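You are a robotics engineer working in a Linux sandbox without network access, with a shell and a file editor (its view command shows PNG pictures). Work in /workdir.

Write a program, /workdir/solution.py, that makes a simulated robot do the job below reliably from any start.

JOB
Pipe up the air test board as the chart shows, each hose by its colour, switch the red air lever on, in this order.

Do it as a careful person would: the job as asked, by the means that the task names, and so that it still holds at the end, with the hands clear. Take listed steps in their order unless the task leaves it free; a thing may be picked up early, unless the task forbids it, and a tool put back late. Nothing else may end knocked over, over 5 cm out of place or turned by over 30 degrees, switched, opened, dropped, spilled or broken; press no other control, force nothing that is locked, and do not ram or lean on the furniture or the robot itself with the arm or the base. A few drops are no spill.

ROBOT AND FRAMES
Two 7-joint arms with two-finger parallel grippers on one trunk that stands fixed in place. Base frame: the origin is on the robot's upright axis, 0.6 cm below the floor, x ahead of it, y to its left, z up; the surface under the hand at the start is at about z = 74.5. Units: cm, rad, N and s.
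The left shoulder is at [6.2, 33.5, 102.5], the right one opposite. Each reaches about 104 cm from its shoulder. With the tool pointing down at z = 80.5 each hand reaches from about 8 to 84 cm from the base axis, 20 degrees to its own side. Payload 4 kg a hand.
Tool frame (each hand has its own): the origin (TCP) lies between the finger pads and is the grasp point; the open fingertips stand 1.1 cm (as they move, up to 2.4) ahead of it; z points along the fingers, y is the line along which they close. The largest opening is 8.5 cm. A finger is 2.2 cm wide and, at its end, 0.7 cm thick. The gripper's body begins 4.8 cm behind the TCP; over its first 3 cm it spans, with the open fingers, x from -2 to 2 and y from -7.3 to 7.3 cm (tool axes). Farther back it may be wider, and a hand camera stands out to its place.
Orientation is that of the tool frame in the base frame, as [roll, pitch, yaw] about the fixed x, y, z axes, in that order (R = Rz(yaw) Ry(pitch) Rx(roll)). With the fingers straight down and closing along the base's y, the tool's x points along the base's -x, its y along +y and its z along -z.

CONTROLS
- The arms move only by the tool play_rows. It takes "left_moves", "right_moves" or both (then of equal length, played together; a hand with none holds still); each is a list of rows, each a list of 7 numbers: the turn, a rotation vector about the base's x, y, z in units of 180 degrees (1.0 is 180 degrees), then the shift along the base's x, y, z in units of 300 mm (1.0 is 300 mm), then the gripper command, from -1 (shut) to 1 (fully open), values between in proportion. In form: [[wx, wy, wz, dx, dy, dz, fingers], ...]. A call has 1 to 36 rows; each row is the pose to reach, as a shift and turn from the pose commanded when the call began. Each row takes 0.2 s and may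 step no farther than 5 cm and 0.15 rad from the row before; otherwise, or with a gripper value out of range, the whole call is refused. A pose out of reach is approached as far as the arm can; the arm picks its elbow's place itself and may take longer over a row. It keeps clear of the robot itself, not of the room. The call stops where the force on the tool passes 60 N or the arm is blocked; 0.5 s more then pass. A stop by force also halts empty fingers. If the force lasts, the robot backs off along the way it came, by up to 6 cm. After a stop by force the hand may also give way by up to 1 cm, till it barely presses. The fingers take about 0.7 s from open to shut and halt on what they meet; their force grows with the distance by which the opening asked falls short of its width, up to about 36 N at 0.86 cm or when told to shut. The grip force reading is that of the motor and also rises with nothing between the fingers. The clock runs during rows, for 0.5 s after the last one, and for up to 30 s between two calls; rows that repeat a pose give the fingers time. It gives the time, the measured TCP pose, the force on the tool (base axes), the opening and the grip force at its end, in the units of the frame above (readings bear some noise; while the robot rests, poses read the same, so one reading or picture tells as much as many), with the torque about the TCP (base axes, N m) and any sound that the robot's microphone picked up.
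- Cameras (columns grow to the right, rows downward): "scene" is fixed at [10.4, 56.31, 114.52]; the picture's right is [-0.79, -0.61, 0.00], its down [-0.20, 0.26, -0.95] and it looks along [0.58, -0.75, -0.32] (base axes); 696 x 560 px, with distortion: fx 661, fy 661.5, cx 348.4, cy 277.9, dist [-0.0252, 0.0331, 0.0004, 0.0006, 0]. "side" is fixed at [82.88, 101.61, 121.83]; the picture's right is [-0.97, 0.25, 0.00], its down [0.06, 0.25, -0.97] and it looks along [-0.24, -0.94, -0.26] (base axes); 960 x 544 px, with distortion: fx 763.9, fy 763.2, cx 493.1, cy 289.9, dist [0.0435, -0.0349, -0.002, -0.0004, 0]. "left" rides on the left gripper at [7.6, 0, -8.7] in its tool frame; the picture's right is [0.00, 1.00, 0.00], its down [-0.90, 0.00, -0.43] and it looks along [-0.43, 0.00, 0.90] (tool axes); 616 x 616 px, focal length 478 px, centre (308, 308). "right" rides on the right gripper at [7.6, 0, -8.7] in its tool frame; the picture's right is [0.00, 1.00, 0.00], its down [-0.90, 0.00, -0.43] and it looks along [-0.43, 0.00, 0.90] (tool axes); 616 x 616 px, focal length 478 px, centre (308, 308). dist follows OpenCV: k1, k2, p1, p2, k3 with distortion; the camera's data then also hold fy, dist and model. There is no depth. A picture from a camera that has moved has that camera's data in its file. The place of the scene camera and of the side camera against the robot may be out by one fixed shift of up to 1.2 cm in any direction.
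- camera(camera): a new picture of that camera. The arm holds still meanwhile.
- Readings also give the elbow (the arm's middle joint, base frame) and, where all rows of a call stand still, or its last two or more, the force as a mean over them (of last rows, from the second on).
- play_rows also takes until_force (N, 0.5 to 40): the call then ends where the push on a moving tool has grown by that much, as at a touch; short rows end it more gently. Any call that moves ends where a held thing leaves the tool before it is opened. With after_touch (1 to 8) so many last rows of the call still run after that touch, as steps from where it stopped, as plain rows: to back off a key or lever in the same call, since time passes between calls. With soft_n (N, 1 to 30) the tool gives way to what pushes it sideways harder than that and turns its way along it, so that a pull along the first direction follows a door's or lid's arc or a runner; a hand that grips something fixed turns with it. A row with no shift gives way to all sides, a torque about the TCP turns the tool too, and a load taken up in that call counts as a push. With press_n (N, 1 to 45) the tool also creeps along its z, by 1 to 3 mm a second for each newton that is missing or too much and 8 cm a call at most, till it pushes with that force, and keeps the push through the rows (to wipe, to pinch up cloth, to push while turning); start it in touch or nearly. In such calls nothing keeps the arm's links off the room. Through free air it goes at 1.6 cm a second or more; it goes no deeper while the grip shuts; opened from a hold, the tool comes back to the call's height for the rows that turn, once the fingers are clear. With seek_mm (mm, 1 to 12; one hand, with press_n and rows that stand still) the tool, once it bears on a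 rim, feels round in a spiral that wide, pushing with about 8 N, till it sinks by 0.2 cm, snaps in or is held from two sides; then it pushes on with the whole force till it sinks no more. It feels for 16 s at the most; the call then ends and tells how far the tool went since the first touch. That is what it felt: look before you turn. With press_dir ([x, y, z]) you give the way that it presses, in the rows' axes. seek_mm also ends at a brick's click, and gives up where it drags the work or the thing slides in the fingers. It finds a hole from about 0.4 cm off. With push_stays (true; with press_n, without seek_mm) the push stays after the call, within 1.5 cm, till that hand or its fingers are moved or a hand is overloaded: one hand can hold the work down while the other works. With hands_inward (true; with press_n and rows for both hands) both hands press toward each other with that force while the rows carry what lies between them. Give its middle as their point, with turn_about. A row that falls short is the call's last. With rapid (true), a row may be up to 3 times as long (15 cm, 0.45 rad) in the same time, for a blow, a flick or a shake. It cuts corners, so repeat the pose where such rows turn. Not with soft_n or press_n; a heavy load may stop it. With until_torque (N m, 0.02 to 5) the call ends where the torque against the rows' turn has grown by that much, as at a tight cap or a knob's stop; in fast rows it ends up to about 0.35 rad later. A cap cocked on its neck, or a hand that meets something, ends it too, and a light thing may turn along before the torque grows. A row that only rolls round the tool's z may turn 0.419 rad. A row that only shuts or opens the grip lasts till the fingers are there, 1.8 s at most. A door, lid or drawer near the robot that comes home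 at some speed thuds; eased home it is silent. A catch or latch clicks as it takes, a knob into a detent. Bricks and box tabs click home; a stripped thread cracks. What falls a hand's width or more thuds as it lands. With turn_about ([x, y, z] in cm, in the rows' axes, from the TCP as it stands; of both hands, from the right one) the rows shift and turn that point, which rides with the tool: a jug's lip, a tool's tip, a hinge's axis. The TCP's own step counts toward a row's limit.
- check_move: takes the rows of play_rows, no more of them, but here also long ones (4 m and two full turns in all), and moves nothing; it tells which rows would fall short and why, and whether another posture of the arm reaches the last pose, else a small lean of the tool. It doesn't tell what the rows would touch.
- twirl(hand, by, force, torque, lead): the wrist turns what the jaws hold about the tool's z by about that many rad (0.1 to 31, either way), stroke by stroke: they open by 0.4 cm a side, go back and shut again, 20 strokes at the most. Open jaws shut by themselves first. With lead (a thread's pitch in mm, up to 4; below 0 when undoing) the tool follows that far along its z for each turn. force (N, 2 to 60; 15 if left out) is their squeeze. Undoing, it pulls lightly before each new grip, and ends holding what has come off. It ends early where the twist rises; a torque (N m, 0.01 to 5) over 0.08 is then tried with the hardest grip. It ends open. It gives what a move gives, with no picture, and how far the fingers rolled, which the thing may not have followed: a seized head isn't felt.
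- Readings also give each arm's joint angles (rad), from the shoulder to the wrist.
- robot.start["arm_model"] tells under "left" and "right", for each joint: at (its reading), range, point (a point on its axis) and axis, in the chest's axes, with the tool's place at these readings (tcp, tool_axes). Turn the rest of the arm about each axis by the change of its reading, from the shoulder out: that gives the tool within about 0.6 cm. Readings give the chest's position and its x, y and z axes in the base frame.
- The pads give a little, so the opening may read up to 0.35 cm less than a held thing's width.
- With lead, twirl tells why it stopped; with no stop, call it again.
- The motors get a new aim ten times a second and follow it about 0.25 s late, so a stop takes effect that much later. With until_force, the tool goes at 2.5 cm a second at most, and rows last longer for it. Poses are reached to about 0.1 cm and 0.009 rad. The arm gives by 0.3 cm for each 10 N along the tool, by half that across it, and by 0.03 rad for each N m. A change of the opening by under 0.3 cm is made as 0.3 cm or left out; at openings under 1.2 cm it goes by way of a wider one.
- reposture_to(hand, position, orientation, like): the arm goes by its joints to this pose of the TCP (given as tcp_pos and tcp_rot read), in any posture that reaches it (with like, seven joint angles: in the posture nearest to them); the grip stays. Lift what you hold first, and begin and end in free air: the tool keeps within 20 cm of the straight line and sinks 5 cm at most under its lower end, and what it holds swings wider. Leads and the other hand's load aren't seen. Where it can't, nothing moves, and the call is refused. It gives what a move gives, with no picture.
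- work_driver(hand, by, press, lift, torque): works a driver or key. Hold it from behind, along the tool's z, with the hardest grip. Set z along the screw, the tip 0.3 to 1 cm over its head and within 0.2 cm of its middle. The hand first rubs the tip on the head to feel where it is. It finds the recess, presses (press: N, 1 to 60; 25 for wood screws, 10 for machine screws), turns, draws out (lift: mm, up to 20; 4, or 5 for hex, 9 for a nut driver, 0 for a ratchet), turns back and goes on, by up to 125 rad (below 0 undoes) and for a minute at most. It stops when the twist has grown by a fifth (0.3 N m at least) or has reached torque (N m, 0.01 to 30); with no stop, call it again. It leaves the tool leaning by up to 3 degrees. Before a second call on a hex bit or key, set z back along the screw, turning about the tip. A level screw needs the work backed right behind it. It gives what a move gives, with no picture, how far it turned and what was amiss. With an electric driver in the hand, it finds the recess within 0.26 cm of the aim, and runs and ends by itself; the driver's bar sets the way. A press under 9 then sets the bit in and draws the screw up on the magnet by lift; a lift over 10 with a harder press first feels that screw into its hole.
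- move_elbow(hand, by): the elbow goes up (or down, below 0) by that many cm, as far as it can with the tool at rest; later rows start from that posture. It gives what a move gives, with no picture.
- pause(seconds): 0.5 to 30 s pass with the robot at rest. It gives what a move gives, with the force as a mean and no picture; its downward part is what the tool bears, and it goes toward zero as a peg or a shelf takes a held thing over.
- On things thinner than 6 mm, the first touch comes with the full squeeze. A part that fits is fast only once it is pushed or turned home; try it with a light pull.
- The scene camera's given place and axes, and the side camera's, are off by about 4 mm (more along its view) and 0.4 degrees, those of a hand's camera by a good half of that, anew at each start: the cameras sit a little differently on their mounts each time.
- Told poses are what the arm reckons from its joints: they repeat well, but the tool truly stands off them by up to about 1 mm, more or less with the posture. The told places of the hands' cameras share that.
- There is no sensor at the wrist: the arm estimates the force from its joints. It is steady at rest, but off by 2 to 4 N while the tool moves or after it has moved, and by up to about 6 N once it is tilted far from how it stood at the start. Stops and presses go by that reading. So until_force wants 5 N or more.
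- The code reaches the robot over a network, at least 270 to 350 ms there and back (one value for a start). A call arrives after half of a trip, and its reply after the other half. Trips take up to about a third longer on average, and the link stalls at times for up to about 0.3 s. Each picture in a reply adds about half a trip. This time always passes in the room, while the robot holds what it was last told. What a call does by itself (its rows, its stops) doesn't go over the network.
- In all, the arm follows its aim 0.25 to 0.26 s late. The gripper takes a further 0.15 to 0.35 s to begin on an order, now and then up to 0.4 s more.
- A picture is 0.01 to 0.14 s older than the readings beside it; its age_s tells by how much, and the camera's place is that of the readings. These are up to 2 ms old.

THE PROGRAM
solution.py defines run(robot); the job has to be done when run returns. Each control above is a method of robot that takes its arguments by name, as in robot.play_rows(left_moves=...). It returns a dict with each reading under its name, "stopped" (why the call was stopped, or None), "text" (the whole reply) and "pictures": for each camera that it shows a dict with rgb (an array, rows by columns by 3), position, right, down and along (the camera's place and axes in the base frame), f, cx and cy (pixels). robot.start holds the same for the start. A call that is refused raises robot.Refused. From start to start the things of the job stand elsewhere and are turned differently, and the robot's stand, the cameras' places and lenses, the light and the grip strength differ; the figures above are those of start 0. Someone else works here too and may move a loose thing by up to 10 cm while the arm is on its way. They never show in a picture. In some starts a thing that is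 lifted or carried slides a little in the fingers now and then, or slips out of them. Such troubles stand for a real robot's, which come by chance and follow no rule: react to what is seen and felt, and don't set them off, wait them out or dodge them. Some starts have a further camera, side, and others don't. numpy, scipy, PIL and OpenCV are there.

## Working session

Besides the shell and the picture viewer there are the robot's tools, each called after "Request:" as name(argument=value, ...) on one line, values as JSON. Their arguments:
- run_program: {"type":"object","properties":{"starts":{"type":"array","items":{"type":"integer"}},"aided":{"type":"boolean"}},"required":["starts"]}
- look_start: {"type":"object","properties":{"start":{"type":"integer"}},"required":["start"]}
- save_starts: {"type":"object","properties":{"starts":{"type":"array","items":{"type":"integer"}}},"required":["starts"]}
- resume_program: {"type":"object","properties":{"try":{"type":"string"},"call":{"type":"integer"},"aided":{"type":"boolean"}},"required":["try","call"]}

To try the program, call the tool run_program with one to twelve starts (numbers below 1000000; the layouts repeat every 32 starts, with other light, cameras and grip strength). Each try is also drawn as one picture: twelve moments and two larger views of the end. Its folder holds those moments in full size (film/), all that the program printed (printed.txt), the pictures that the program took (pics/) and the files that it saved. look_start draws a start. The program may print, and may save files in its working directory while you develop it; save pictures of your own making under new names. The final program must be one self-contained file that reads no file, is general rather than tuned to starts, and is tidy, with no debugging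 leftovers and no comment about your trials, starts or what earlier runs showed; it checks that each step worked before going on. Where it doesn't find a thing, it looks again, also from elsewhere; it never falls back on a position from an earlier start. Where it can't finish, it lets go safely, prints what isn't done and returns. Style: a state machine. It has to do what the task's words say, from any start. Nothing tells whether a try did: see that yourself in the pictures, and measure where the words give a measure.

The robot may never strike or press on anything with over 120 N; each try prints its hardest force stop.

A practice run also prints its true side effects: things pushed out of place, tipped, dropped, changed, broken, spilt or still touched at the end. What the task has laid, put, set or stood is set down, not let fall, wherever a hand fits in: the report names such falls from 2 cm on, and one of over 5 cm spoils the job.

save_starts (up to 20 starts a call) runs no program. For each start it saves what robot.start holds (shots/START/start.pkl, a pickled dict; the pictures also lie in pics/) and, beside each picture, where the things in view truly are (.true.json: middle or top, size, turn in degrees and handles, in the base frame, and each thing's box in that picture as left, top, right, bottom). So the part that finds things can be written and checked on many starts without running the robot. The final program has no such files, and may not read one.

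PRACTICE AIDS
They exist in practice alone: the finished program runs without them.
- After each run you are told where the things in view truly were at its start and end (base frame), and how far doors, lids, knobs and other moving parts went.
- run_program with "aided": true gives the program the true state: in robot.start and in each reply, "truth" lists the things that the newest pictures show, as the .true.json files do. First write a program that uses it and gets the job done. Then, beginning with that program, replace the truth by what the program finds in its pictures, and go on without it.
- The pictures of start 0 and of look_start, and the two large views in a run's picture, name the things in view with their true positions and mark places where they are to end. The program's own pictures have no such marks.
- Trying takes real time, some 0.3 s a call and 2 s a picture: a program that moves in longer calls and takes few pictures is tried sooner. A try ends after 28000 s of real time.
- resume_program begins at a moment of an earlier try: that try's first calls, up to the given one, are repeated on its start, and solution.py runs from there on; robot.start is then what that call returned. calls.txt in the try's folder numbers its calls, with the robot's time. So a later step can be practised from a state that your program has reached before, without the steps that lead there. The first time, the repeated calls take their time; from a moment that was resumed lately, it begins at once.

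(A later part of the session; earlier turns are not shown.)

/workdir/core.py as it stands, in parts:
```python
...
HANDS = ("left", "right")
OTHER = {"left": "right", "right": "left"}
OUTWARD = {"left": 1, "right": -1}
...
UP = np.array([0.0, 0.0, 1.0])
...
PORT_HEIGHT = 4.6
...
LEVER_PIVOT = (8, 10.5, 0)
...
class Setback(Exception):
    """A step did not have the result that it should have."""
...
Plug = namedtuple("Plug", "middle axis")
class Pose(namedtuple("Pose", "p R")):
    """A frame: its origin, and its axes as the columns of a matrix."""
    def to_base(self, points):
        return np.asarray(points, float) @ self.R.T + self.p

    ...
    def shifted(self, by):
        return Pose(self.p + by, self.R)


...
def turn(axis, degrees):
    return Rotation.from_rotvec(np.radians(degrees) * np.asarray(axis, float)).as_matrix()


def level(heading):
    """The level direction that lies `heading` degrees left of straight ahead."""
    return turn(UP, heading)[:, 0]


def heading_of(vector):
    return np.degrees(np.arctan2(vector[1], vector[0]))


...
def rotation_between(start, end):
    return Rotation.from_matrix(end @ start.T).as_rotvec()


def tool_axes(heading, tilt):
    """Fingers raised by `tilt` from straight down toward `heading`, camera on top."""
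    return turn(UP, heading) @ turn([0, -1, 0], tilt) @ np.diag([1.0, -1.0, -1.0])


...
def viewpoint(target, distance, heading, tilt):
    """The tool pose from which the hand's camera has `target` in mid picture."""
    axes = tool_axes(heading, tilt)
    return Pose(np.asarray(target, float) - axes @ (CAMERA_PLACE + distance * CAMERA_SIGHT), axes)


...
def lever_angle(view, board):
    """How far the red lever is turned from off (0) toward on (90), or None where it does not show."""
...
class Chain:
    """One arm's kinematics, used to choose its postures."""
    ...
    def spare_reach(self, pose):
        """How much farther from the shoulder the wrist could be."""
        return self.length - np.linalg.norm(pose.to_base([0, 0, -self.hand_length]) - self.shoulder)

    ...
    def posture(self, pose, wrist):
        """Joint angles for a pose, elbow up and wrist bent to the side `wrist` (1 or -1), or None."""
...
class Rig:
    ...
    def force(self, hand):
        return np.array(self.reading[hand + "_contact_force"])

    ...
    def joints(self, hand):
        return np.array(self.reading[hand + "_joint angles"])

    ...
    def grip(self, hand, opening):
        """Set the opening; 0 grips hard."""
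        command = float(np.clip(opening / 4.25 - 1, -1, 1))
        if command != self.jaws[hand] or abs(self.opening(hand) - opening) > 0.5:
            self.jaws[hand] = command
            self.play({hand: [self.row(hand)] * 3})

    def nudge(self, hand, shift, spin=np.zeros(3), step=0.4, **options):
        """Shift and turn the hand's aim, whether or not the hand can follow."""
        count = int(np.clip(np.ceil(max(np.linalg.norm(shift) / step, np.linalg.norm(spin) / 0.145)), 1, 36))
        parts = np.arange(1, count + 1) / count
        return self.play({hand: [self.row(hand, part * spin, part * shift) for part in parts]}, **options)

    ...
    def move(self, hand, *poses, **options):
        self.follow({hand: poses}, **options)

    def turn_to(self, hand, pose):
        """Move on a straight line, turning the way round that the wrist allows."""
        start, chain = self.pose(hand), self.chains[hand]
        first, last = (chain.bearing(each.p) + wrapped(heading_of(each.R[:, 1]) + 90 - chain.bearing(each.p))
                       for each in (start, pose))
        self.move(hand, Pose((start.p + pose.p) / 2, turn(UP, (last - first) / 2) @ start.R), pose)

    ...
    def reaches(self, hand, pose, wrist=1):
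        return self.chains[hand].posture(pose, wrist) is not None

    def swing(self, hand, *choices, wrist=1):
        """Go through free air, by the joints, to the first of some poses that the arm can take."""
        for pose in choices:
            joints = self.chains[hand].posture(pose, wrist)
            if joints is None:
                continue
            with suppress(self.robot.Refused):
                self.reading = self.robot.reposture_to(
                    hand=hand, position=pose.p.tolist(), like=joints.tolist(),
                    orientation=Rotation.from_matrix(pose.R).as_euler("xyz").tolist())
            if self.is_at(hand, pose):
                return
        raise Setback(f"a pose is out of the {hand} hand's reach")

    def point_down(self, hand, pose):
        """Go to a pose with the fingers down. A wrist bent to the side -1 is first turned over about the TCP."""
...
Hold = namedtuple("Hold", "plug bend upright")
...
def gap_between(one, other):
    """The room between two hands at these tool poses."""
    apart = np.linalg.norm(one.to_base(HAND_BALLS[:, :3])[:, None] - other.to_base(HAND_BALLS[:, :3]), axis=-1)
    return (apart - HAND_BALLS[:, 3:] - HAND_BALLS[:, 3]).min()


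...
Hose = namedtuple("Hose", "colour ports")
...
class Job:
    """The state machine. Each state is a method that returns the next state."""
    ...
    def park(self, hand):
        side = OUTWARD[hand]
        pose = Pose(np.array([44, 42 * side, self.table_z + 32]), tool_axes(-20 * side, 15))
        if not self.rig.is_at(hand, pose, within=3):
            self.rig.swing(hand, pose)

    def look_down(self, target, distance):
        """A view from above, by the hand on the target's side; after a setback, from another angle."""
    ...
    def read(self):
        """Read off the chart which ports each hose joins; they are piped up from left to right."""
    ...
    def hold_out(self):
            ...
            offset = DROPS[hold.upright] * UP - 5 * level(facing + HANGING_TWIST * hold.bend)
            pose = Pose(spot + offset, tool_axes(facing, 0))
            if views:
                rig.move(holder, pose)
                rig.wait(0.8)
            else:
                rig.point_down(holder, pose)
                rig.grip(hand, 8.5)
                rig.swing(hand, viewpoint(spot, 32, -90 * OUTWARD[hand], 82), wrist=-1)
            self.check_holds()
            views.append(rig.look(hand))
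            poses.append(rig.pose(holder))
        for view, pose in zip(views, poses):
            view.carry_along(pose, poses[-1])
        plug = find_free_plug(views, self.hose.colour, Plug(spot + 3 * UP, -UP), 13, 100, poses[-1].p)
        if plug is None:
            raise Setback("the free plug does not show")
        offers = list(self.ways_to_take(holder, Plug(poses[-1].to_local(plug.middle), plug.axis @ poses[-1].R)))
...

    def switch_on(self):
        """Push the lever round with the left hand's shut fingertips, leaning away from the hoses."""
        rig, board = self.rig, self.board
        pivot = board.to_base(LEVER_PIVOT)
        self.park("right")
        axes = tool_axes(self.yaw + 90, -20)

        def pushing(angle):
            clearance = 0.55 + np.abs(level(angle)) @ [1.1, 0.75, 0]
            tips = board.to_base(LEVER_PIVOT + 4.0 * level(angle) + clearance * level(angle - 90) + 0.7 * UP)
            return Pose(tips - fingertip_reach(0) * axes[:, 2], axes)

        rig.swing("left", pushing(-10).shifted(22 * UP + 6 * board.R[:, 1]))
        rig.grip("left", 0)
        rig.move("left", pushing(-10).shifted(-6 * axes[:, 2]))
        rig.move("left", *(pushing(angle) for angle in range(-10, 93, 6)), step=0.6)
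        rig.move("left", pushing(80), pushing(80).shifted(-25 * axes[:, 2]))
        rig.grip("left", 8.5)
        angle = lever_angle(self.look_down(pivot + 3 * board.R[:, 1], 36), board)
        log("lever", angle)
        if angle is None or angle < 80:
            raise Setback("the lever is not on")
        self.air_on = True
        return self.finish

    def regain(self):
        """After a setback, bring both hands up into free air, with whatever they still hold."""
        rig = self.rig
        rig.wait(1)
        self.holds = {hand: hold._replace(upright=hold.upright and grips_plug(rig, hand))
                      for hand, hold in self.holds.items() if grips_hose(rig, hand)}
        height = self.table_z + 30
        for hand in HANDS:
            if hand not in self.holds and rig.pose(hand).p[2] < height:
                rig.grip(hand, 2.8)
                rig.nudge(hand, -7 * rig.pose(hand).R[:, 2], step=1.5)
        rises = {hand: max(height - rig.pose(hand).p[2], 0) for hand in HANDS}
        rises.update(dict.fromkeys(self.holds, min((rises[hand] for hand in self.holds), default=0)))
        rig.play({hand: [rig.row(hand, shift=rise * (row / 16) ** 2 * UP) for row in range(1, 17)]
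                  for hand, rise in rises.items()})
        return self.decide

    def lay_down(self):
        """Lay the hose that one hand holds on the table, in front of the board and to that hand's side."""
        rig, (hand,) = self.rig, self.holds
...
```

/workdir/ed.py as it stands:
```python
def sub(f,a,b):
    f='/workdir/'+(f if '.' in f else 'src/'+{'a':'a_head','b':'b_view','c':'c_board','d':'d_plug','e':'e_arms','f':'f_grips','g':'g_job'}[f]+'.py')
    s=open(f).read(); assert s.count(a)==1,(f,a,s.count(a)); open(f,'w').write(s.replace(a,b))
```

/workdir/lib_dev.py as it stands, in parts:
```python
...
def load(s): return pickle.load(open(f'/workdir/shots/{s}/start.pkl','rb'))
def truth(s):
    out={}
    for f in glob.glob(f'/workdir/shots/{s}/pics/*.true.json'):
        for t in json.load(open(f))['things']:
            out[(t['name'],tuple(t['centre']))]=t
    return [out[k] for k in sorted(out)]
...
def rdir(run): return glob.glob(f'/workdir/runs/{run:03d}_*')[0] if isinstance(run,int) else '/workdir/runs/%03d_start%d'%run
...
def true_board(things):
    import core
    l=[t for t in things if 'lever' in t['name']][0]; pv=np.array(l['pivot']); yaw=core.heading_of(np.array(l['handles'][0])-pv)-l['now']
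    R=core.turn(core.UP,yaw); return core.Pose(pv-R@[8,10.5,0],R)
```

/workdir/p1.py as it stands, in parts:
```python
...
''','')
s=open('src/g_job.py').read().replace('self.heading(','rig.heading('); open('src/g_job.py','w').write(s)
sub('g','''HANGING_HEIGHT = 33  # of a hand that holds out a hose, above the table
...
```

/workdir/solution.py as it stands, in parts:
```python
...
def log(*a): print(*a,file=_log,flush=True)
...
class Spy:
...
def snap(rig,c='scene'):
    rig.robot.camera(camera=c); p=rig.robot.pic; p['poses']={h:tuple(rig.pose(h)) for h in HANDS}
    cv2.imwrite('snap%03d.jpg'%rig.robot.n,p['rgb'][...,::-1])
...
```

Request:
run_program(starts=[0,3,4,5,6], aided=true)

```text
start 0: the program ran to its end; ended at 1301 s after 543 calls; force stops 0; side effects: none; picture: runs/015_start0/film.png
truly, at the start (base frame, cm): yellow hose middle [66.0, 4.0, 75.0]; yellow hose plug middle [57.0, 6.8, 75.2], turned -90.0 degrees; yellow hose plug middle [57.0, 1.2, 75.2], turned -90.0 degrees; blue hose middle [53.2, 11.3, 75.2]; blue hose plug middle [44.6, 14.2, 75.2], turned -96.0 degrees; blue hose plug middle [44.0, 8.7, 75.2], turned -96.0 degrees; green hose middle [61.4, 13.7, 75.0]; green hose plug middle [53.5, 18.6, 75.2], turned -105.0 degrees; green hose plug middle [52.0, 13.2, 75.2], turned -105.0 degrees; red hose middle [70.4, -40.5, 75.0]; red hose plug middle [61.0, -39.8, 75.2], turned -77.0 degrees; red hose plug middle [62.3, -45.3, 75.2], turned -77.0 degrees; black hose middle [61.9, -56.1, 75.0]; black hose plug middle [55.0, -49.7, 75.2], turned -116.0 degrees; black hose plug middle [52.6, -54.7, 75.2], turned -116.0 degrees; red air lever middle [63.8, -8.2, 80.6], turned to 0.0 degrees (shut 0.0, open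 90.0)
truly, at the end (base frame, cm): yellow hose middle [58.1, -15.6, 88.7]; yellow hose plug middle [61.8, -11.8, 80.0], turned -161.0 degrees; yellow hose plug middle [53.4, -18.0, 80.0], turned -120.0 degrees; blue hose middle [62.2, -12.1, 88.1]; blue hose plug middle [69.6, -14.6, 80.0], turned -180.0 degrees; blue hose plug middle [54.0, -9.2, 80.0], turned -171.0 degrees; green hose middle [56.8, -19.6, 88.5]; green hose plug middle [60.8, -25.3, 80.0], turned 124.0 degrees; green hose plug middle [53.7, -13.6, 80.0], turned 133.0 degrees; red hose middle [60.9, -25.1, 88.1]; red hose plug middle [53.0, -22.4, 80.0], turned -14.0 degrees; red hose plug middle [68.6, -28.6, 80.0], turned -4.0 degrees; black hose middle [56.9, -27.9, 88.8]; black hose plug middle [52.7, -26.8, 80.0], turned -51.0 degrees; black hose plug middle [60.5, -29.7, 80.0], turned -8.0 degrees; red air lever middle [63.8, -8.2, 80.6], turned to 0.0 degrees (shut 0.0, open 90.0)
truly, parts that move: red air lever turns from 0 (shut) to 90 (open) degrees: 0 at the start, 0 to 0 on the way, 0 at the end
#381 black hold_out: a pose is out of the left hand's reach
#468  switch_on: a pose is out of the left hand's reach
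#487  switch_on: a pose is out of the left hand's reach
#505  switch_on: a pose is out of the left hand's reach
#523  switch_on: a pose is out of the left hand's reach
#541  a pose is out of the left hand's reach STOP
piped 5 air False

start 3: the program ran to its end; ended at 1513 s after 578 calls; force stops 0; side effects: ab lever is still touched; picture: runs/015_start3/film.png
truly, at the start (base frame, cm): yellow hose middle [50.8, 15.6, 75.8]; yellow hose plug middle [41.6, 14.4, 75.5], turned -66.0 degrees; yellow hose plug middle [44.0, 9.3, 75.3], turned -65.0 degrees; blue hose middle [67.5, 25.8, 75.0]; blue hose plug middle [58.1, 26.3, 75.3], turned -75.0 degrees; blue hose plug middle [59.5, 20.9, 75.3], turned -76.0 degrees; green hose middle [59.9, 32.9, 75.0]; green hose plug middle [52.7, 38.8, 75.3], turned -112.0 degrees; green hose plug middle [50.6, 33.6, 75.3], turned -112.0 degrees; red hose middle [51.6, -19.9, 75.0]; red hose plug middle [43.9, -13.8, 75.3], turned -100.0 degrees; red hose plug middle [43.0, -19.3, 75.3], turned -99.0 degrees; black hose middle [68.4, -32.3, 75.0]; black hose plug middle [59.2, -34.4, 75.3], turned -60.0 degrees; black hose plug middle [62.0, -39.2, 75.3], turned -60.0 degrees; red air lever middle [64.4, 9.1, 80.7], turned to 0.0 degrees (shut 0.0, open 90.0)
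truly, at the end (base frame, cm): yellow hose middle [58.8, 1.9, 88.8]; yellow hose plug middle [62.6, 5.5, 80.0], turned -155.0 degrees; yellow hose plug middle [54.5, -1.2, 80.0], turned -129.0 degrees; blue hose middle [62.5, 4.9, 88.2]; blue hose plug middle [70.6, 3.1, 80.0], turned -176.0 degrees; blue hose plug middle [54.7, 7.6, 80.0], turned -149.0 degrees; green hose middle [57.6, -2.6, 88.5]; green hose plug middle [62.4, -8.1, 80.0], turned 119.0 degrees; green hose plug middle [54.6, 3.2, 80.0], turned 142.0 degrees; red hose middle [63.1, -8.4, 87.9]; red hose plug middle [54.4, -5.6, 80.0], turned -9.0 degrees; red hose plug middle [70.3, -11.0, 80.0], turned 3.0 degrees; black hose middle [58.4, -10.9, 88.9]; black hose plug middle [54.4, -10.0, 80.0], turned -8.0 degrees; black hose plug middle [62.3, -12.5, 80.0], turned 0.0 degrees; red air lever middle [62.7, 11.0, 80.7], turned to 90.0 degrees (shut 0.0, open 90.0)
truly, parts that move: red air lever turns from 0 (shut) to 90 (open) degrees: 0 at the start, 0 to 90 on the way, 90 at the end
#461  switch_on: the left hand fell short of its aim
#484  switch_on: the left hand fell short of its aim
#507  switch_on: the left hand fell short of its aim
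#530  switch_on: the left hand fell short of its aim
#553  switch_on: the left hand fell short of its aim
#576  the left hand fell short of its aim STOP
piped 5 air False

start 4: the program ran to its end; ended at 1364 s after 578 calls; force stops 0; side effects: none; picture: runs/015_start4/film.png
truly, at the start (base frame, cm): yellow hose middle [54.9, -17.9, 74.7]; yellow hose plug middle [48.6, -14.5, 74.1], turned -126.0 degrees; yellow hose plug middle [45.3, -19.1, 74.1], turned -125.0 degrees; blue hose middle [84.7, 0.1, 73.9]; blue hose plug middle [75.2, -0.3, 74.1], turned -71.0 degrees; blue hose plug middle [77.4, -5.5, 74.1], turned -71.0 degrees; green hose middle [82.3, 8.6, 73.9]; green hose plug middle [73.3, 11.0, 74.1], turned -88.0 degrees; green hose plug middle [73.3, 5.4, 74.1], turned -87.0 degrees; red hose middle [59.9, -54.7, 73.9]; red hose plug middle [52.4, -49.0, 74.1], turned -110.0 degrees; red hose plug middle [50.5, -54.3, 74.1], turned -110.0 degrees; black hose middle [67.3, -62.5, 73.9]; black hose plug middle [58.5, -59.3, 74.1], turned -94.0 degrees; black hose plug middle [58.1, -64.8, 74.1], turned -94.0 degrees; red air lever middle [69.5, -22.4, 79.5], turned to 0.0 degrees (shut 0.0, open 90.0)
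truly, at the end (base frame, cm): yellow hose middle [60.3, -29.2, 86.8]; yellow hose plug middle [57.8, -30.7, 78.8], turned 41.0 degrees; yellow hose plug middle [67.0, -25.6, 78.8], turned 22.0 degrees; blue hose middle [67.4, -25.2, 86.9]; blue hose plug middle [59.6, -22.1, 78.8], turned -49.0 degrees; blue hose plug middle [74.3, -29.5, 78.8], turned -19.0 degrees; green hose middle [61.1, -32.7, 87.3]; green hose plug middle [64.2, -38.9, 78.8], turned 96.0 degrees; green hose plug middle [58.7, -26.4, 78.8], turned 117.0 degrees; red hose middle [64.4, -38.7, 87.0]; red hose plug middle [56.9, -35.0, 78.8], turned -21.0 degrees; red hose plug middle [71.5, -43.2, 78.8], turned -8.0 degrees; black hose middle [59.9, -41.0, 87.7]; black hose plug middle [56.0, -39.3, 78.8], turned -14.0 degrees; black hose plug middle [63.4, -43.3, 78.8], turned -8.0 degrees; red air lever middle [69.5, -22.4, 79.5], turned to 0.0 degrees (shut 0.0, open 90.0)
truly, parts that move: red air lever turns from 0 (shut) to 90 (open) degrees: 0 at the start, 0 to 0 on the way, 0 at the end
#177 blue carry: a move was stopped (stopped in row 4 (left hand): the held thing left the tool; the commanded pose is now the measured one)
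#188 blue hold_out: a pose is out of the right hand's reach
#518  switch_on: a pose is out of the left hand's reach
#538  switch_on: a pose is out of the left hand's reach
#557  switch_on: a pose is out of the left hand's reach
#576  a pose is out of the left hand's reach STOP
piped 5 air False

start 5: the program ran to its end; ended at 1349 s after 551 calls; force stops 0; side effects: none; picture: runs/015_start5/film.png
truly, at the start (base frame, cm): yellow hose middle [78.6, 13.5, 77.1]; yellow hose plug middle [70.4, 15.9, 74.8], turned -91.0 degrees; yellow hose plug middle [70.3, 10.3, 74.8], turned -91.0 degrees; blue hose middle [65.2, 18.1, 74.6]; blue hose plug middle [57.6, 21.1, 74.8], turned -110.0 degrees; blue hose plug middle [55.6, 15.9, 74.8], turned -110.0 degrees; green hose middle [54.3, 28.1, 74.6]; green hose plug middle [49.0, 35.8, 74.8], turned -129.0 degrees; green hose plug middle [45.5, 31.5, 74.8], turned -129.0 degrees; red hose middle [51.0, -24.8, 74.6]; red hose plug middle [45.2, -16.8, 74.8], turned -109.0 degrees; red hose plug middle [43.5, -22.1, 74.8], turned -108.0 degrees; black hose middle [56.8, -46.1, 74.6]; black hose plug middle [50.1, -39.5, 74.8], turned -118.0 degrees; black hose plug middle [47.5, -44.5, 74.8], turned -118.0 degrees; red air lever middle [67.6, 1.9, 80.2], turned to 0.0 degrees (shut 0.0, open 90.0)
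truly, at the end (base frame, cm): yellow hose middle [61.5, -1.6, 86.0]; yellow hose plug middle [65.4, -1.7, 79.6], turned -155.0 degrees; yellow hose plug middle [56.8, -7.7, 79.6], turned -129.0 degrees; blue hose middle [66.0, -1.0, 87.5]; blue hose plug middle [73.2, -4.7, 79.6], turned -179.0 degrees; blue hose plug middle [57.6, 1.1, 79.6], turned -158.0 degrees; green hose middle [60.3, -9.4, 88.1]; green hose plug middle [64.1, -15.2, 79.6], turned 128.0 degrees; green hose plug middle [57.2, -3.3, 79.6], turned 134.0 degrees; red hose middle [64.9, -15.7, 87.3]; red hose plug middle [56.4, -12.0, 79.6], turned -17.0 degrees; red hose plug middle [71.8, -18.6, 79.6], turned -8.0 degrees; black hose middle [60.0, -17.7, 88.5]; black hose plug middle [56.0, -16.4, 79.6], turned -11.0 degrees; black hose plug middle [63.7, -19.6, 79.6], turned -8.0 degrees; red air lever middle [67.6, 1.9, 80.2], turned to 0.0 degrees (shut 0.0, open 90.0)
truly, parts that move: red air lever turns from 0 (shut) to 90 (open) degrees: 0 at the start, 0 to 0 on the way, 0 at the end
#458  switch_on: a pose is out of the left hand's reach
#477  switch_on: a pose is out of the left hand's reach
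#495  switch_on: a pose is out of the left hand's reach
#513  switch_on: a pose is out of the left hand's reach
#531  switch_on: a pose is out of the left hand's reach
#549  a pose is out of the left hand's reach STOP
piped 5 air False

start 6: the program ran to its end; ended at 1459 s after 571 calls; force stops 0; side effects: ab lever is still touched; picture: runs/015_start6/film.png
truly, at the start (base frame, cm): yellow hose middle [53.4, 7.5, 75.2]; yellow hose plug middle [44.8, 9.8, 75.2], turned -94.0 degrees; yellow hose plug middle [44.3, 4.2, 75.2], turned -95.0 degrees; blue hose middle [60.4, 13.7, 75.0]; blue hose plug middle [51.1, 15.0, 75.2], turned -81.0 degrees; blue hose plug middle [52.0, 9.5, 75.2], turned -81.0 degrees; green hose middle [61.0, 35.1, 75.0]; green hose plug middle [51.6, 34.4, 75.2], turned -69.0 degrees; green hose plug middle [53.6, 29.2, 75.2], turned -69.0 degrees; red hose middle [59.7, -35.9, 75.0]; red hose plug middle [50.7, -33.1, 75.2], turned -90.0 degrees; red hose plug middle [50.7, -38.7, 75.2], turned -90.0 degrees; black hose middle [52.3, -42.8, 75.0]; black hose plug middle [42.7, -44.1, 75.2], turned -58.0 degrees; black hose plug middle [45.7, -48.8, 75.2], turned -58.0 degrees; red air lever middle [63.0, -3.5, 80.6], turned to 0.0 degrees (shut 0.0, open 90.0)
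truly, at the end (base frame, cm): yellow hose middle [58.1, -10.4, 88.6]; yellow hose plug middle [61.2, -7.1, 79.9], turned -154.0 degrees; yellow hose plug middle [53.1, -13.8, 79.9], turned -125.0 degrees; blue hose middle [61.0, -7.5, 88.1]; blue hose plug middle [69.1, -9.5, 79.9], turned -177.0 degrees; blue hose plug middle [53.2, -5.0, 79.9], turned -168.0 degrees; green hose middle [56.8, -15.2, 88.5]; green hose plug middle [61.0, -20.7, 79.9], turned 140.0 degrees; green hose plug middle [53.1, -9.4, 79.9], turned 140.0 degrees; red hose middle [61.0, -21.2, 88.1]; red hose plug middle [68.9, -23.5, 79.9], turned -170.0 degrees; red hose plug middle [53.0, -18.2, 79.9], turned -158.0 degrees; black hose middle [57.8, -24.3, 88.7]; black hose plug middle [52.9, -22.6, 79.9], turned -53.0 degrees; black hose plug middle [60.9, -25.1, 79.9], turned -9.0 degrees; red air lever middle [61.3, -1.6, 80.6], turned to 88.8 degrees (shut 0.0, open 90.0)
truly, parts that move: red air lever turns from 0 (shut) to 90 (open) degrees: 0 at the start, 0 to 88.8 on the way, 88.8 at the end
#382 black hold_out: a pose is out of the left hand's reach
#477  switch_on: the left hand fell short of its aim
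#500  switch_on: the left hand fell short of its aim
#523  switch_on: the left hand fell short of its aim
#546  switch_on: the left hand fell short of its aim
#569  the left hand fell short of its aim STOP
piped 5 air False
```

```bash
cd /workdir; grep -A8 -m1 "== switch_on" runs/015_start3/log.txt | cut -c1-260; grep -A6 -m1 "== switch_on" runs/015_start6/log.txt | cut -c1-260;  grep -A3 -m1 "== switch_on" runs/015_start0/log.txt | cut -c1-260; for s in 0 3 4 5 6; do grep -m5 "^seat" runs/015_start$s/log.txt | sed 's/array//g'; done; for a in "0 381" "4 188" "6 382"; do set -- $a; grep -B7 -m1 "#$2 REFUSED" runs/015_start$1/log.txt | grep -v HELD | cut -c1-330; done
```

```text
== switch_on  (next call 458)
  #458 repo t1071 l [66.34, 13.45, 104.25] F [-1.8, -0.2, 0.8] op 2.61 q [ 0.16  0.78  0.04  0.76 -0.37  1.55 -1.7 ] 
  #459 play t1073 l [66.34, 13.43, 104.25] F [-1.9, -0.2, 0.7] op 0.0 q [ 0.16  0.78  0.04  0.76 -0.37  1.55 -1.7 ] 
  #460 play t1075 l [66.28, 9.54, 87.88] F [-0.8, 2.8, -0.7] op 0.0 q [ 0.22  0.89  0.02  1.08 -0.4   1.14 -1.6 ] 
  #461 play t1081 l [64.72, 13.51, 82.72] F [11.0, -6.7, 2.3] op 0.0 q [ 0.13  0.89 -0.04  1.26 -0.4   0.96 -1.47] 
!! SETBACK the left hand fell short of its aim
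== regain  (next call 463)
  #464 play t1086 l [65.05, 13.59, 82.85] F [3.8, 0.3, 1.9] op 2.88 q [ 0.12  0.89 -0.04  1.26 -0.4   0.96 -1.47] 
  #465 play t1088 l [63.81, 16.57, 88.77] F [-2.0, 1.5, 1.0] op 2.79 q [ 0.09  0.8  -0.02  1.23 -0.38  1.12 -1.48] 
== switch_on  (next call 474)
  #474 repo t1102 l [64.88, 0.93, 104.19] F [2.2, -1.1, 1.0] op 2.6 q [ 0.35  0.85  0.03  0.62 -0.35  1.56 -1.91] 
  #475 play t1104 l [64.88, 0.92, 104.22] F [2.4, -1.5, 1.2] op 0.0 q [ 0.35  0.85  0.03  0.62 -0.35  1.56 -1.91] 
  #476 play t1107 l [64.87, -3.02, 87.72] F [1.1, -0.5, 1.2] op 0.0 q [ 0.41  0.95  0.02  0.94 -0.37  1.14 -1.83] 
  #477 play t1113 l [63.55, 0.49, 83.44] F [19.7, -15.4, 8.1] op 0.0 q [ 0.33  0.92 -0.05  1.19 -0.38  0.91 -1.7 ] 
!! SETBACK the left hand fell short of its aim
== regain  (next call 479)
== switch_on  (next call 469)
!! SETBACK a pose is out of the left hand's reach
== regain  (next call 470)
  #471 play t1059 l [42.73, -19.38, 100.62] F [0.5, -1.7, 1.0] op 2.87 q [ 1.26  0.71 -0.18  1.45 -1.89 -1.2   1.11] 
seat yellow {'left': ([-0.23,  0.15]), 'right': ([0.21, 0.12, 0.03])}
seat blue {'left': ([-0.34, -0.22, -0.03]), 'right': ([-0.21, -0.1 , -0.14, -0.18, -0.06])}
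seat green {'left': ([-0.2 ,  0.01]), 'right': ([-0.06, -0.17, -0.15, -0.13])}
seat red {'left': ([-0.25,  0.37, -0.13, -0.03]), 'right': ([-0.09, -0.16,  0.08, -0.11, -0.1 ])}
seat black {'left': ([0.5 , 0.91, 0.08]), 'right': ([-0.01, -0.04, -0.04])}
seat yellow {'left': ([0.05]), 'right': ([ 0.05,  0.27,  0.19, -0.1 ])}
seat blue {'left': ([-0.17, -0.13, -0.15, -0.03]), 'right': ([-0.21, -0.08, -0.06, -0.1 , -0.15])}
seat green {'left': ([-0.12]), 'right': ([-0.16, -0.08, -0.06, -0.14])}
seat red {'left': ([-0.15,  0.51, -0.17]), 'right': ([-0.29, -0.17, -0.13, -0.04, -0.12, -0.17])}
seat black {'left': ([0.57, 0.97, 0.02]), 'right': ([-0.26, -0.  ,  0.02])}
seat yellow {'left': ([0.13, 0.2 , 0.09, 0.2 ]), 'right': ([-0.09,  0.22,  0.  ,  0.14,  0.16])}
seat blue {'left': ([-0.36, -0.06, -0.12,  0.17,  0.12]), 'right': ([-0.19, -0.  , -0.09, -0.3 , -0.07, -0.02])}
seat green {'left': ([-0.07, -0.05]), 'right': ([-0.22, -0.26, -0.09])}
seat red {'left': ([-0.21,  0.02, -0.16,  0.03]), 'right': ([-0.05, -0.18, -0.2 , -0.02])}
seat black {'left': ([0.89, 0.14]), 'right': ([-0.03, -0.16, -0.02,  0.03])}
seat yellow {'left': ([0.18, 0.14]), 'right': ([0.26, 0.48, 0.14, 0.13])}
seat blue {'left': ([-0.11, -0.09, -0.16, -0.2 , -0.09]), 'right': ([-0.2 , -0.12, -0.13, -0.16, -0.04, -0.13])}
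seat green {'left': ([-0.06, -0.12]), 'right': ([-0.13, -0.11, -0.19, -0.16])}
seat red {'left': ([ 0.08, -0.17, -0.16, -0.16]), 'right': ([-0.32, -0.21, -0.03, -0.12, -0.14, -0.14])}
seat black {'left': ([0.43, 0.06, 0.06]), 'right': ([-0.25, -0.17])}
seat yellow {'left': ([ 0.12, -0.01, -0.12,  0.05]), 'right': ([0.13, 0.26, 0.23, 0.12])}
seat blue {'left': ([-0.06, -0.06, -0.12, -0.02]), 'right': ([-0.26, -0.02, -0.  , -0.05, -0.12, -0.01])}
seat green {'left': ([ 0.03, -0.13]), 'right': ([-0.18, -0.12, -0.13, -0.12])}
seat red {'left': ([ 0.2 ,  0.52, -0.12, -0.12]), 'right': ([-0.4 , -0.01,  0.01, -0.01])}
seat black {'left': ([0.59, 1.05, 0.02]), 'right': ([-0.12,  0.15,  0.01])}
  #376 play t836 r [53.12, -55.1, 77.14] F [-0.2, 1.8, 1.4] op 1.39 q [-0.42  0.82  0.03  1.58 -0.03  0.74 -0.01] 
  #377 play t842 r [38.36, -55.03, 107.78] F [1.9, 0.2, -1.7] op 1.39 q [-0.53  0.19  0.08  1.54 -0.01  1.41  0.14] 
== hold_out black (next call 378)
  #378 play t846 r [33.87, -19.92, 107.7] F [-1.2, -1.5, -0.3] op 1.36 q [ 0.02  0.01 -0.41  1.75 -0.    1.38 -0.9 ] 
  #379 repo t848 r [33.84, -19.92, 107.67] F [0.3, 0.2, -1.1] op 1.36 q [ 0.03  0.01 -0.41  1.75  0.    1.38 -0.78] 
  #380 play t850 l [44.02, 42.01, 106.75] F [1.9, -1.3, -0.3] op 8.52 q [-0.21  0.05  0.17  1.78 -0.2   1.13  0.79] 
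  #381 REFUSED reposture_to it found no way there; nothing moved {'hand': 'left', 'position': [38.42638825714385, 1.0654098402991252, 99.23317298869537], 'like': [0.031304948310743735, 0.7050707855464707, -0.008306250123908048, 2.269049222472024, 1.558505738207075, -1.421740873407104, -0.16886960492687988], 'orientation': [3.141
  #182 play t418 r [48.87, -27.0, 103.52] F [0.8, 0.3, -0.8] op 1.48 q [-0.33  0.46  0.2   1.8   2.15 -1.48 -0.8 ] {'stops so far': 1}
== hold_out blue (next call 183)
  #183 play t420 r [58.5, -25.58, 103.75] F [-0.7, 1.1, -1.2] op 1.48 q [ 0.08  0.24  0.24  1.85  2.31 -0.73 -1.28] {'stops so far': 1}
  #184 play t421 r [58.48, -25.55, 103.78] F [-0.4, 0.2, -3.6] op 1.48 q [ 0.28  0.13  0.23  2.08  2.36 -0.2  -1.43] {'stops so far': 1}
  #185 play t422 r [58.49, -25.54, 103.73] F [0.1, 2.6, -3.0] op 1.48 q [ 0.38  0.13  0.22  2.17  2.38  0.06 -1.5 ] {'stops so far': 1}
  #186 play t424 r [58.44, -25.59, 103.67] F [1.1, -0.5, -3.9] op 1.48 q [ 0.41  0.16  0.14  2.26  2.38  0.34 -1.59] {'stops so far': 1}
  #187 play t428 r [39.34, -19.57, 101.16] F [-1.8, 1.0, -1.7] op 1.48 q [ 0.46  0.16  0.09  1.79 -0.01  1.19  0.32] {'stops so far': 1}
  #188 REFUSED reposture_to it found no way there; nothing moved {'hand': 'right', 'position': [39.28927234652645, -19.676020577081193, 101.01078683380824], 'like': [0.3750727893021665, 0.16277333674985425, -0.002228699757041941, 1.8006584432996893, 0.00037284228553425457, 1.178151095755624, -0.7738865987024113], 'orientation': 
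  #378 play t860 r [37.95, -48.68, 107.67] F [1.2, 1.4, -0.8] op 1.36 q [-0.45  0.11  0.01  1.64  0.01  1.39  1.01] 
== hold_out black (next call 379)
  #379 play t864 r [33.44, -19.9, 107.7] F [-0.8, 1.6, 0.3] op 1.36 q [ 0.01  0.   -0.42  1.76 -0.    1.38  0.12] 
  #380 repo t867 r [33.46, -19.95, 107.66] F [-1.0, 0.7, 0.9] op 1.36 q [ 0.02 -0.   -0.41  1.76  0.    1.38 -0.77] 
  #381 play t869 l [44.02, 41.97, 106.66] F [2.4, 0.1, -0.5] op 8.52 q [-0.27  0.05  0.1   1.77 -0.19  1.13  0.79] 
  #382 REFUSED reposture_to it found no way there; nothing moved {'hand': 'left', 'position': [38.01950471113739, 1.0654098402991252, 99.17557897536162], 'like': [0.02959002713214374, 0.7046717465822548, -0.010037675599262698, 2.2824715078769797, 1.5565313246129582, -1.4207537352724717, -0.1559861731207251], 'orientation': [3.14
```

View /workdir/runs/015_start3/film.png

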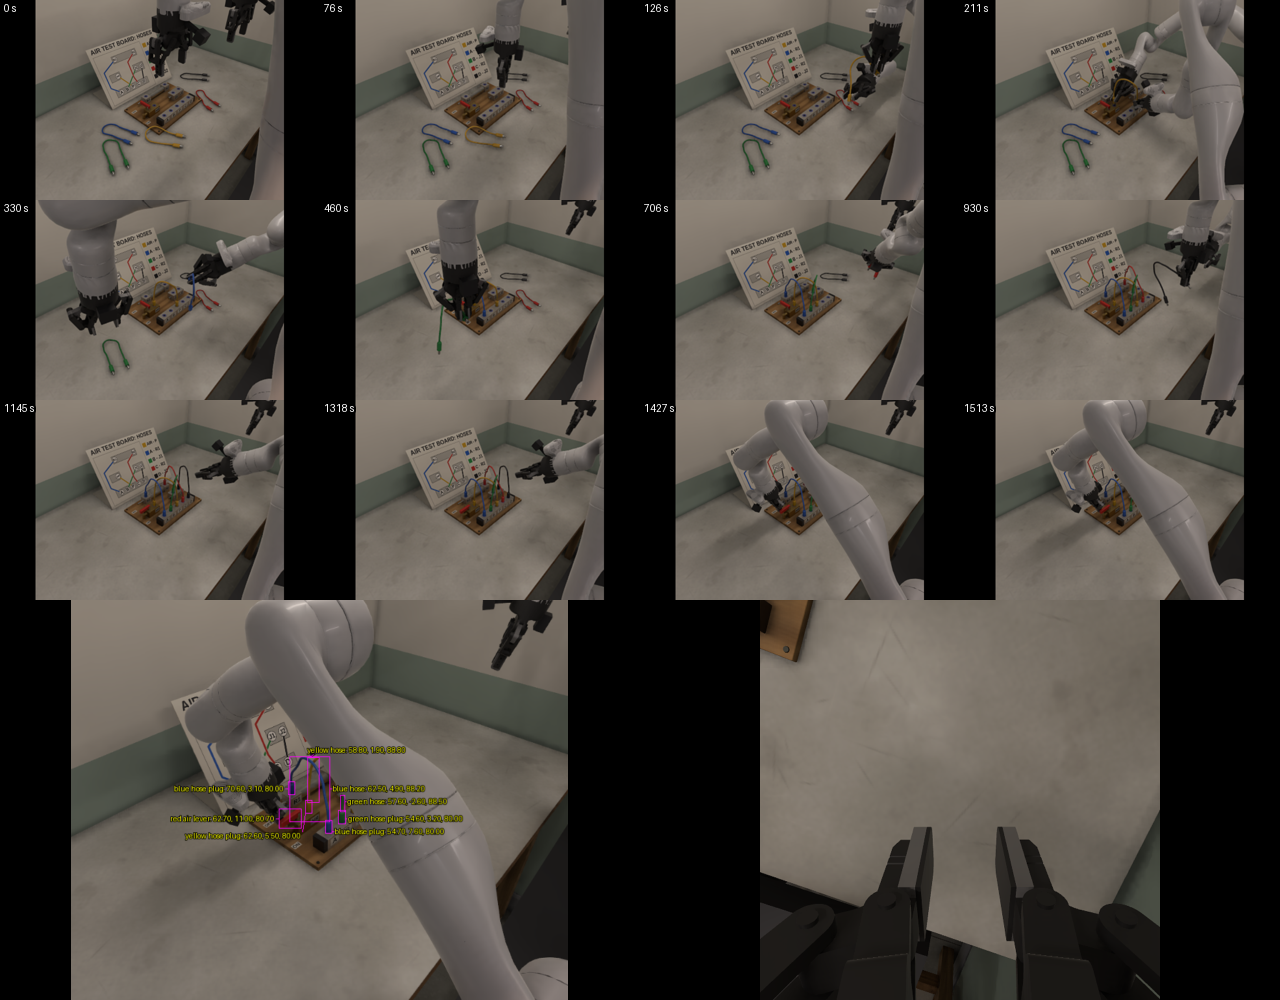

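```bash
cd /workdir && cat > p2.py <<'E'
from ed import sub
s=open('src/g_job.py').read()
a=s.index('    def switch_on'); b=s.index('    def regain')
s=s[:a]+'''    def switch_on(self):
        """Push the lever round with shut fingers that lean away from the hoses, and see that it is on."""
        rig, board = self.rig, self.board
        for lean, hand in product((0, 10, 20, 30), HANDS):
            behind = behind_lever(board, lean)
            way = (behind.shifted(board.R @ [-12, 8, 20]), behind.shifted(-5 * behind.R[:, 2]), behind)
            if all(rig.reaches(hand, pose) for pose in way):
                break
        self.park(OTHER[hand])
        rig.swing(hand, way[0])
        rig.grip(hand, 0)
        rig.move(hand, *way[1:], step=1.5)
        push_lever(rig, hand, board)
        rig.move(hand, rig.pose(hand).shifted(-8 * behind.R[:, 2]), way[0])
        angle = lever_angle(self.look_down(board.to_base(np.add(LEVER_PIVOT, (0, 5, 0))), 36), board)
        log("lever", angle)
        if angle is None or angle < 84:
            raise Setback("the lever is not on")
        self.air_on = True
        return self.finish

'''+s[b:]
open('src/g_job.py','w').write(s)
s=open('src/f_grips.py').read()
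s+='''# ---------------------------------------------------------------- the lever

FINGER_EDGE = np.array([1.1, -0.72, 0.9])  # where shut fingers bear on the lever, in the tool frame


def lever_side(board, angle):
    """The place on the lever's side where it is pushed, with the lever at that angle."""
    return board.to_base(LEVER_PIVOT + turn(UP, angle) @ [4.3, -0.55, 2.0])


def behind_lever(board, lean):
    """The tool pose from which the lever is pushed; the hand leans to the left, and by `lean` toward the robot."""
    axes = board.R @ turn([0, -1, 0], lean) @ tool_axes(90, -20)
    return Pose(lever_side(board, -9) - axes @ FINGER_EDGE, axes)


def push_lever(rig, hand, board):
    """Lead the fingers along the lever's arc, step by step as the arm yields, to its stop; then ease off."""
    start, rest, pivot = rig.pose(hand), rig.force(hand), board.to_base(LEVER_PIVOT)
    angle = -9
    for _ in range(30):
        pose = rig.pose(hand)
        shift = lever_side(board, angle + (7 if angle < 75 else 4)) - pose.to_base(FINGER_EDGE)
        stopped = rig.nudge(hand, shift, 0.7 * rotation_between(pose.R, start.R), step=0.25)
        before, angle = angle, (heading_of(rig.pose(hand).to_base(FINGER_EDGE) - pivot)
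                                - heading_of(lever_side(board, 0) - pivot))
        if stopped or np.linalg.norm(rig.force(hand) - rest) > 54 or 84 < angle < before + 1 or angle > 102:
            break
    rig.nudge(hand, 3 * board.R[:, 0])


'''
open('src/f_grips.py','w').write(s)
sub('e','''            with suppress(self.robot.Refused):
                self.reading = self.robot.reposture_to(
                    hand=hand, position=pose.p.tolist(), like=joints.tolist(),
                    orientation=Rotation.from_matrix(pose.R).as_euler("xyz").tolist())
''','''            try:
                self.reading = self.robot.reposture_to(
                    hand=hand, position=pose.p.tolist(), like=joints.tolist(),
                    orientation=Rotation.from_matrix(pose.R).as_euler("xyz").tolist())
            except self.robot.Refused:
                if self.joints(hand)[5] * wrist > 0:
                    self.turn_to(hand, pose)
''')
sub('g','''                rig.swing(hand, viewpoint(spot, 32, -90 * OUTWARD[hand], 82), wrist=-1)
''','''                stands = [viewpoint(spot, distance, -90 * OUTWARD[hand], 82) for distance in (42, 48, 32)]
                rig.swing(hand, *stands, wrist=-1)
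                rig.move(hand, stands[-1])
''')
sub('g','''                  for hand, rise in rises.items()})
''','''                  for hand, rise in rises.items()})
        for hand in HANDS:
            if hand not in self.holds and gap_between(rig.pose("left"), rig.pose("right")) < 15:
                rig.nudge(hand, 15 * level(90 * OUTWARD[hand]), step=2.5)
''')
E
python3 p2.py; tail -c 200 src/f_grips.py | cat -A | tail -4; sh build.sh e5.py; cat > t8.py <<'E'
from lib_dev import *
from core import *
out=[]
for s in range(32):
    st=load(s); ch={h:Chain(st,h) for h in HANDS}; board=true_board(truth(s))
    for lean,hand in product((0,10,20,30),HANDS):
        b=behind_lever(board,lean); way=(b.shifted(board.R@[-12,8,20]),b.shifted(-5*b.R[:,2]),b)
        if all(ch[hand].posture(p,1) is not None for p in way):
            e=b.shifted(lever_side(board,90)-lever_side(board,-9)+3*board.R[:,0]-8*b.R[:,2])
            out.append('%d:%s%d(%.0f)'%(s,hand[0],lean,ch[hand].spare_reach(e))); break
    else: out.append('%d:NONE'%s)
print(' '.join(out)); b=behind_lever(Pose(np.zeros(3),np.eye(3)),20); print(b)
E
python3 t8.py; cat > e6.py <<'E'
# resume harness: restores the job's state from a pickled snapshot given in RESUME
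def run(robot):
    global JOB
    d=pickle.loads(RESUME)
    robot.start.setdefault('arm_model',d['arm_model'])
    JOB=Job(Spy(robot)); JOB.rig.robot.watch=_watch
    J=JOB; J.board=Pose(*d['board']); J.table_z=J.board.p[2]-PORT_HEIGHT; J.rig.mounts=d['mounts']; J.rig.casts=d['casts']; J.rig.jaws=d['jaws']
    J.hoses=[Hose(*h) for h in d['hoses']]; J.piped=[Hose(*h) for h in d['piped']]; J.holds={k:Hold(Plug(*h[0]),*h[1:]) for k,h in d['holds'].items()}
    J.run(); print('piped',len(JOB.piped),'air',JOB.air_on); snap(JOB.rig)
E
cat > res.sh <<'E'
# sh res.sh RUN START CALL : solution.py that goes on from snapshot sCALL.pkl
cd /workdir; sh build.sh e5.py
python3 - $1 $2 $3 <<'P' >> solution.py
import sys,pickle
from lib_dev import *
r,s,c=map(int,sys.argv[1:]); d=pickle.load(open(rdir((r,s))+'/s%03d.pkl'%c,'rb')); d['arm_model']=load(s%32)['arm_model']
print('\nRESUME=%r'%pickle.dumps(d))
P
cat e6.py >> solution.py
E
grep -m1 "== inspect" runs/015_start*/log.txt
```

```text
            break$
    rig.nudge(hand, 3 * board.R[:, 0])$
$
$
0:l0(5) 1:l0(10) 2:l0(6) 3:l0(9) 4:r10(3) 5:l0(4) 6:l0(8) 7:l0(9) 8:l0(8) 9:l0(6) 10:l0(8) 11:l0(11) 12:l0(8) 13:l0(4) 14:l10(6) 15:l0(11) 16:l0(10) 17:l0(11) 18:l10(5) 19:l0(13) 20:l0(5) 21:l0(7) 22:l10(11) 23:l10(7) 24:l0(7) 25:l0(8) 26:l0(6) 27:l0(11) 28:l0(9) 29:l0(5) 30:l10(5) 31:l0(7)
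Pose(p=array([12.42,  8.56,  3.39]), R=array([[ 0.12,  0.94,  0.32],
       [ 0.94, -0.  , -0.34],
       [-0.32,  0.34, -0.88]]))
runs/015_start0/log.txt:== inspect  (next call 455)
runs/015_start3/log.txt:== inspect  (next call 444)
runs/015_start4/log.txt:== inspect  (next call 504)
runs/015_start5/log.txt:== inspect  (next call 445)
runs/015_start6/log.txt:== inspect  (next call 460)
```

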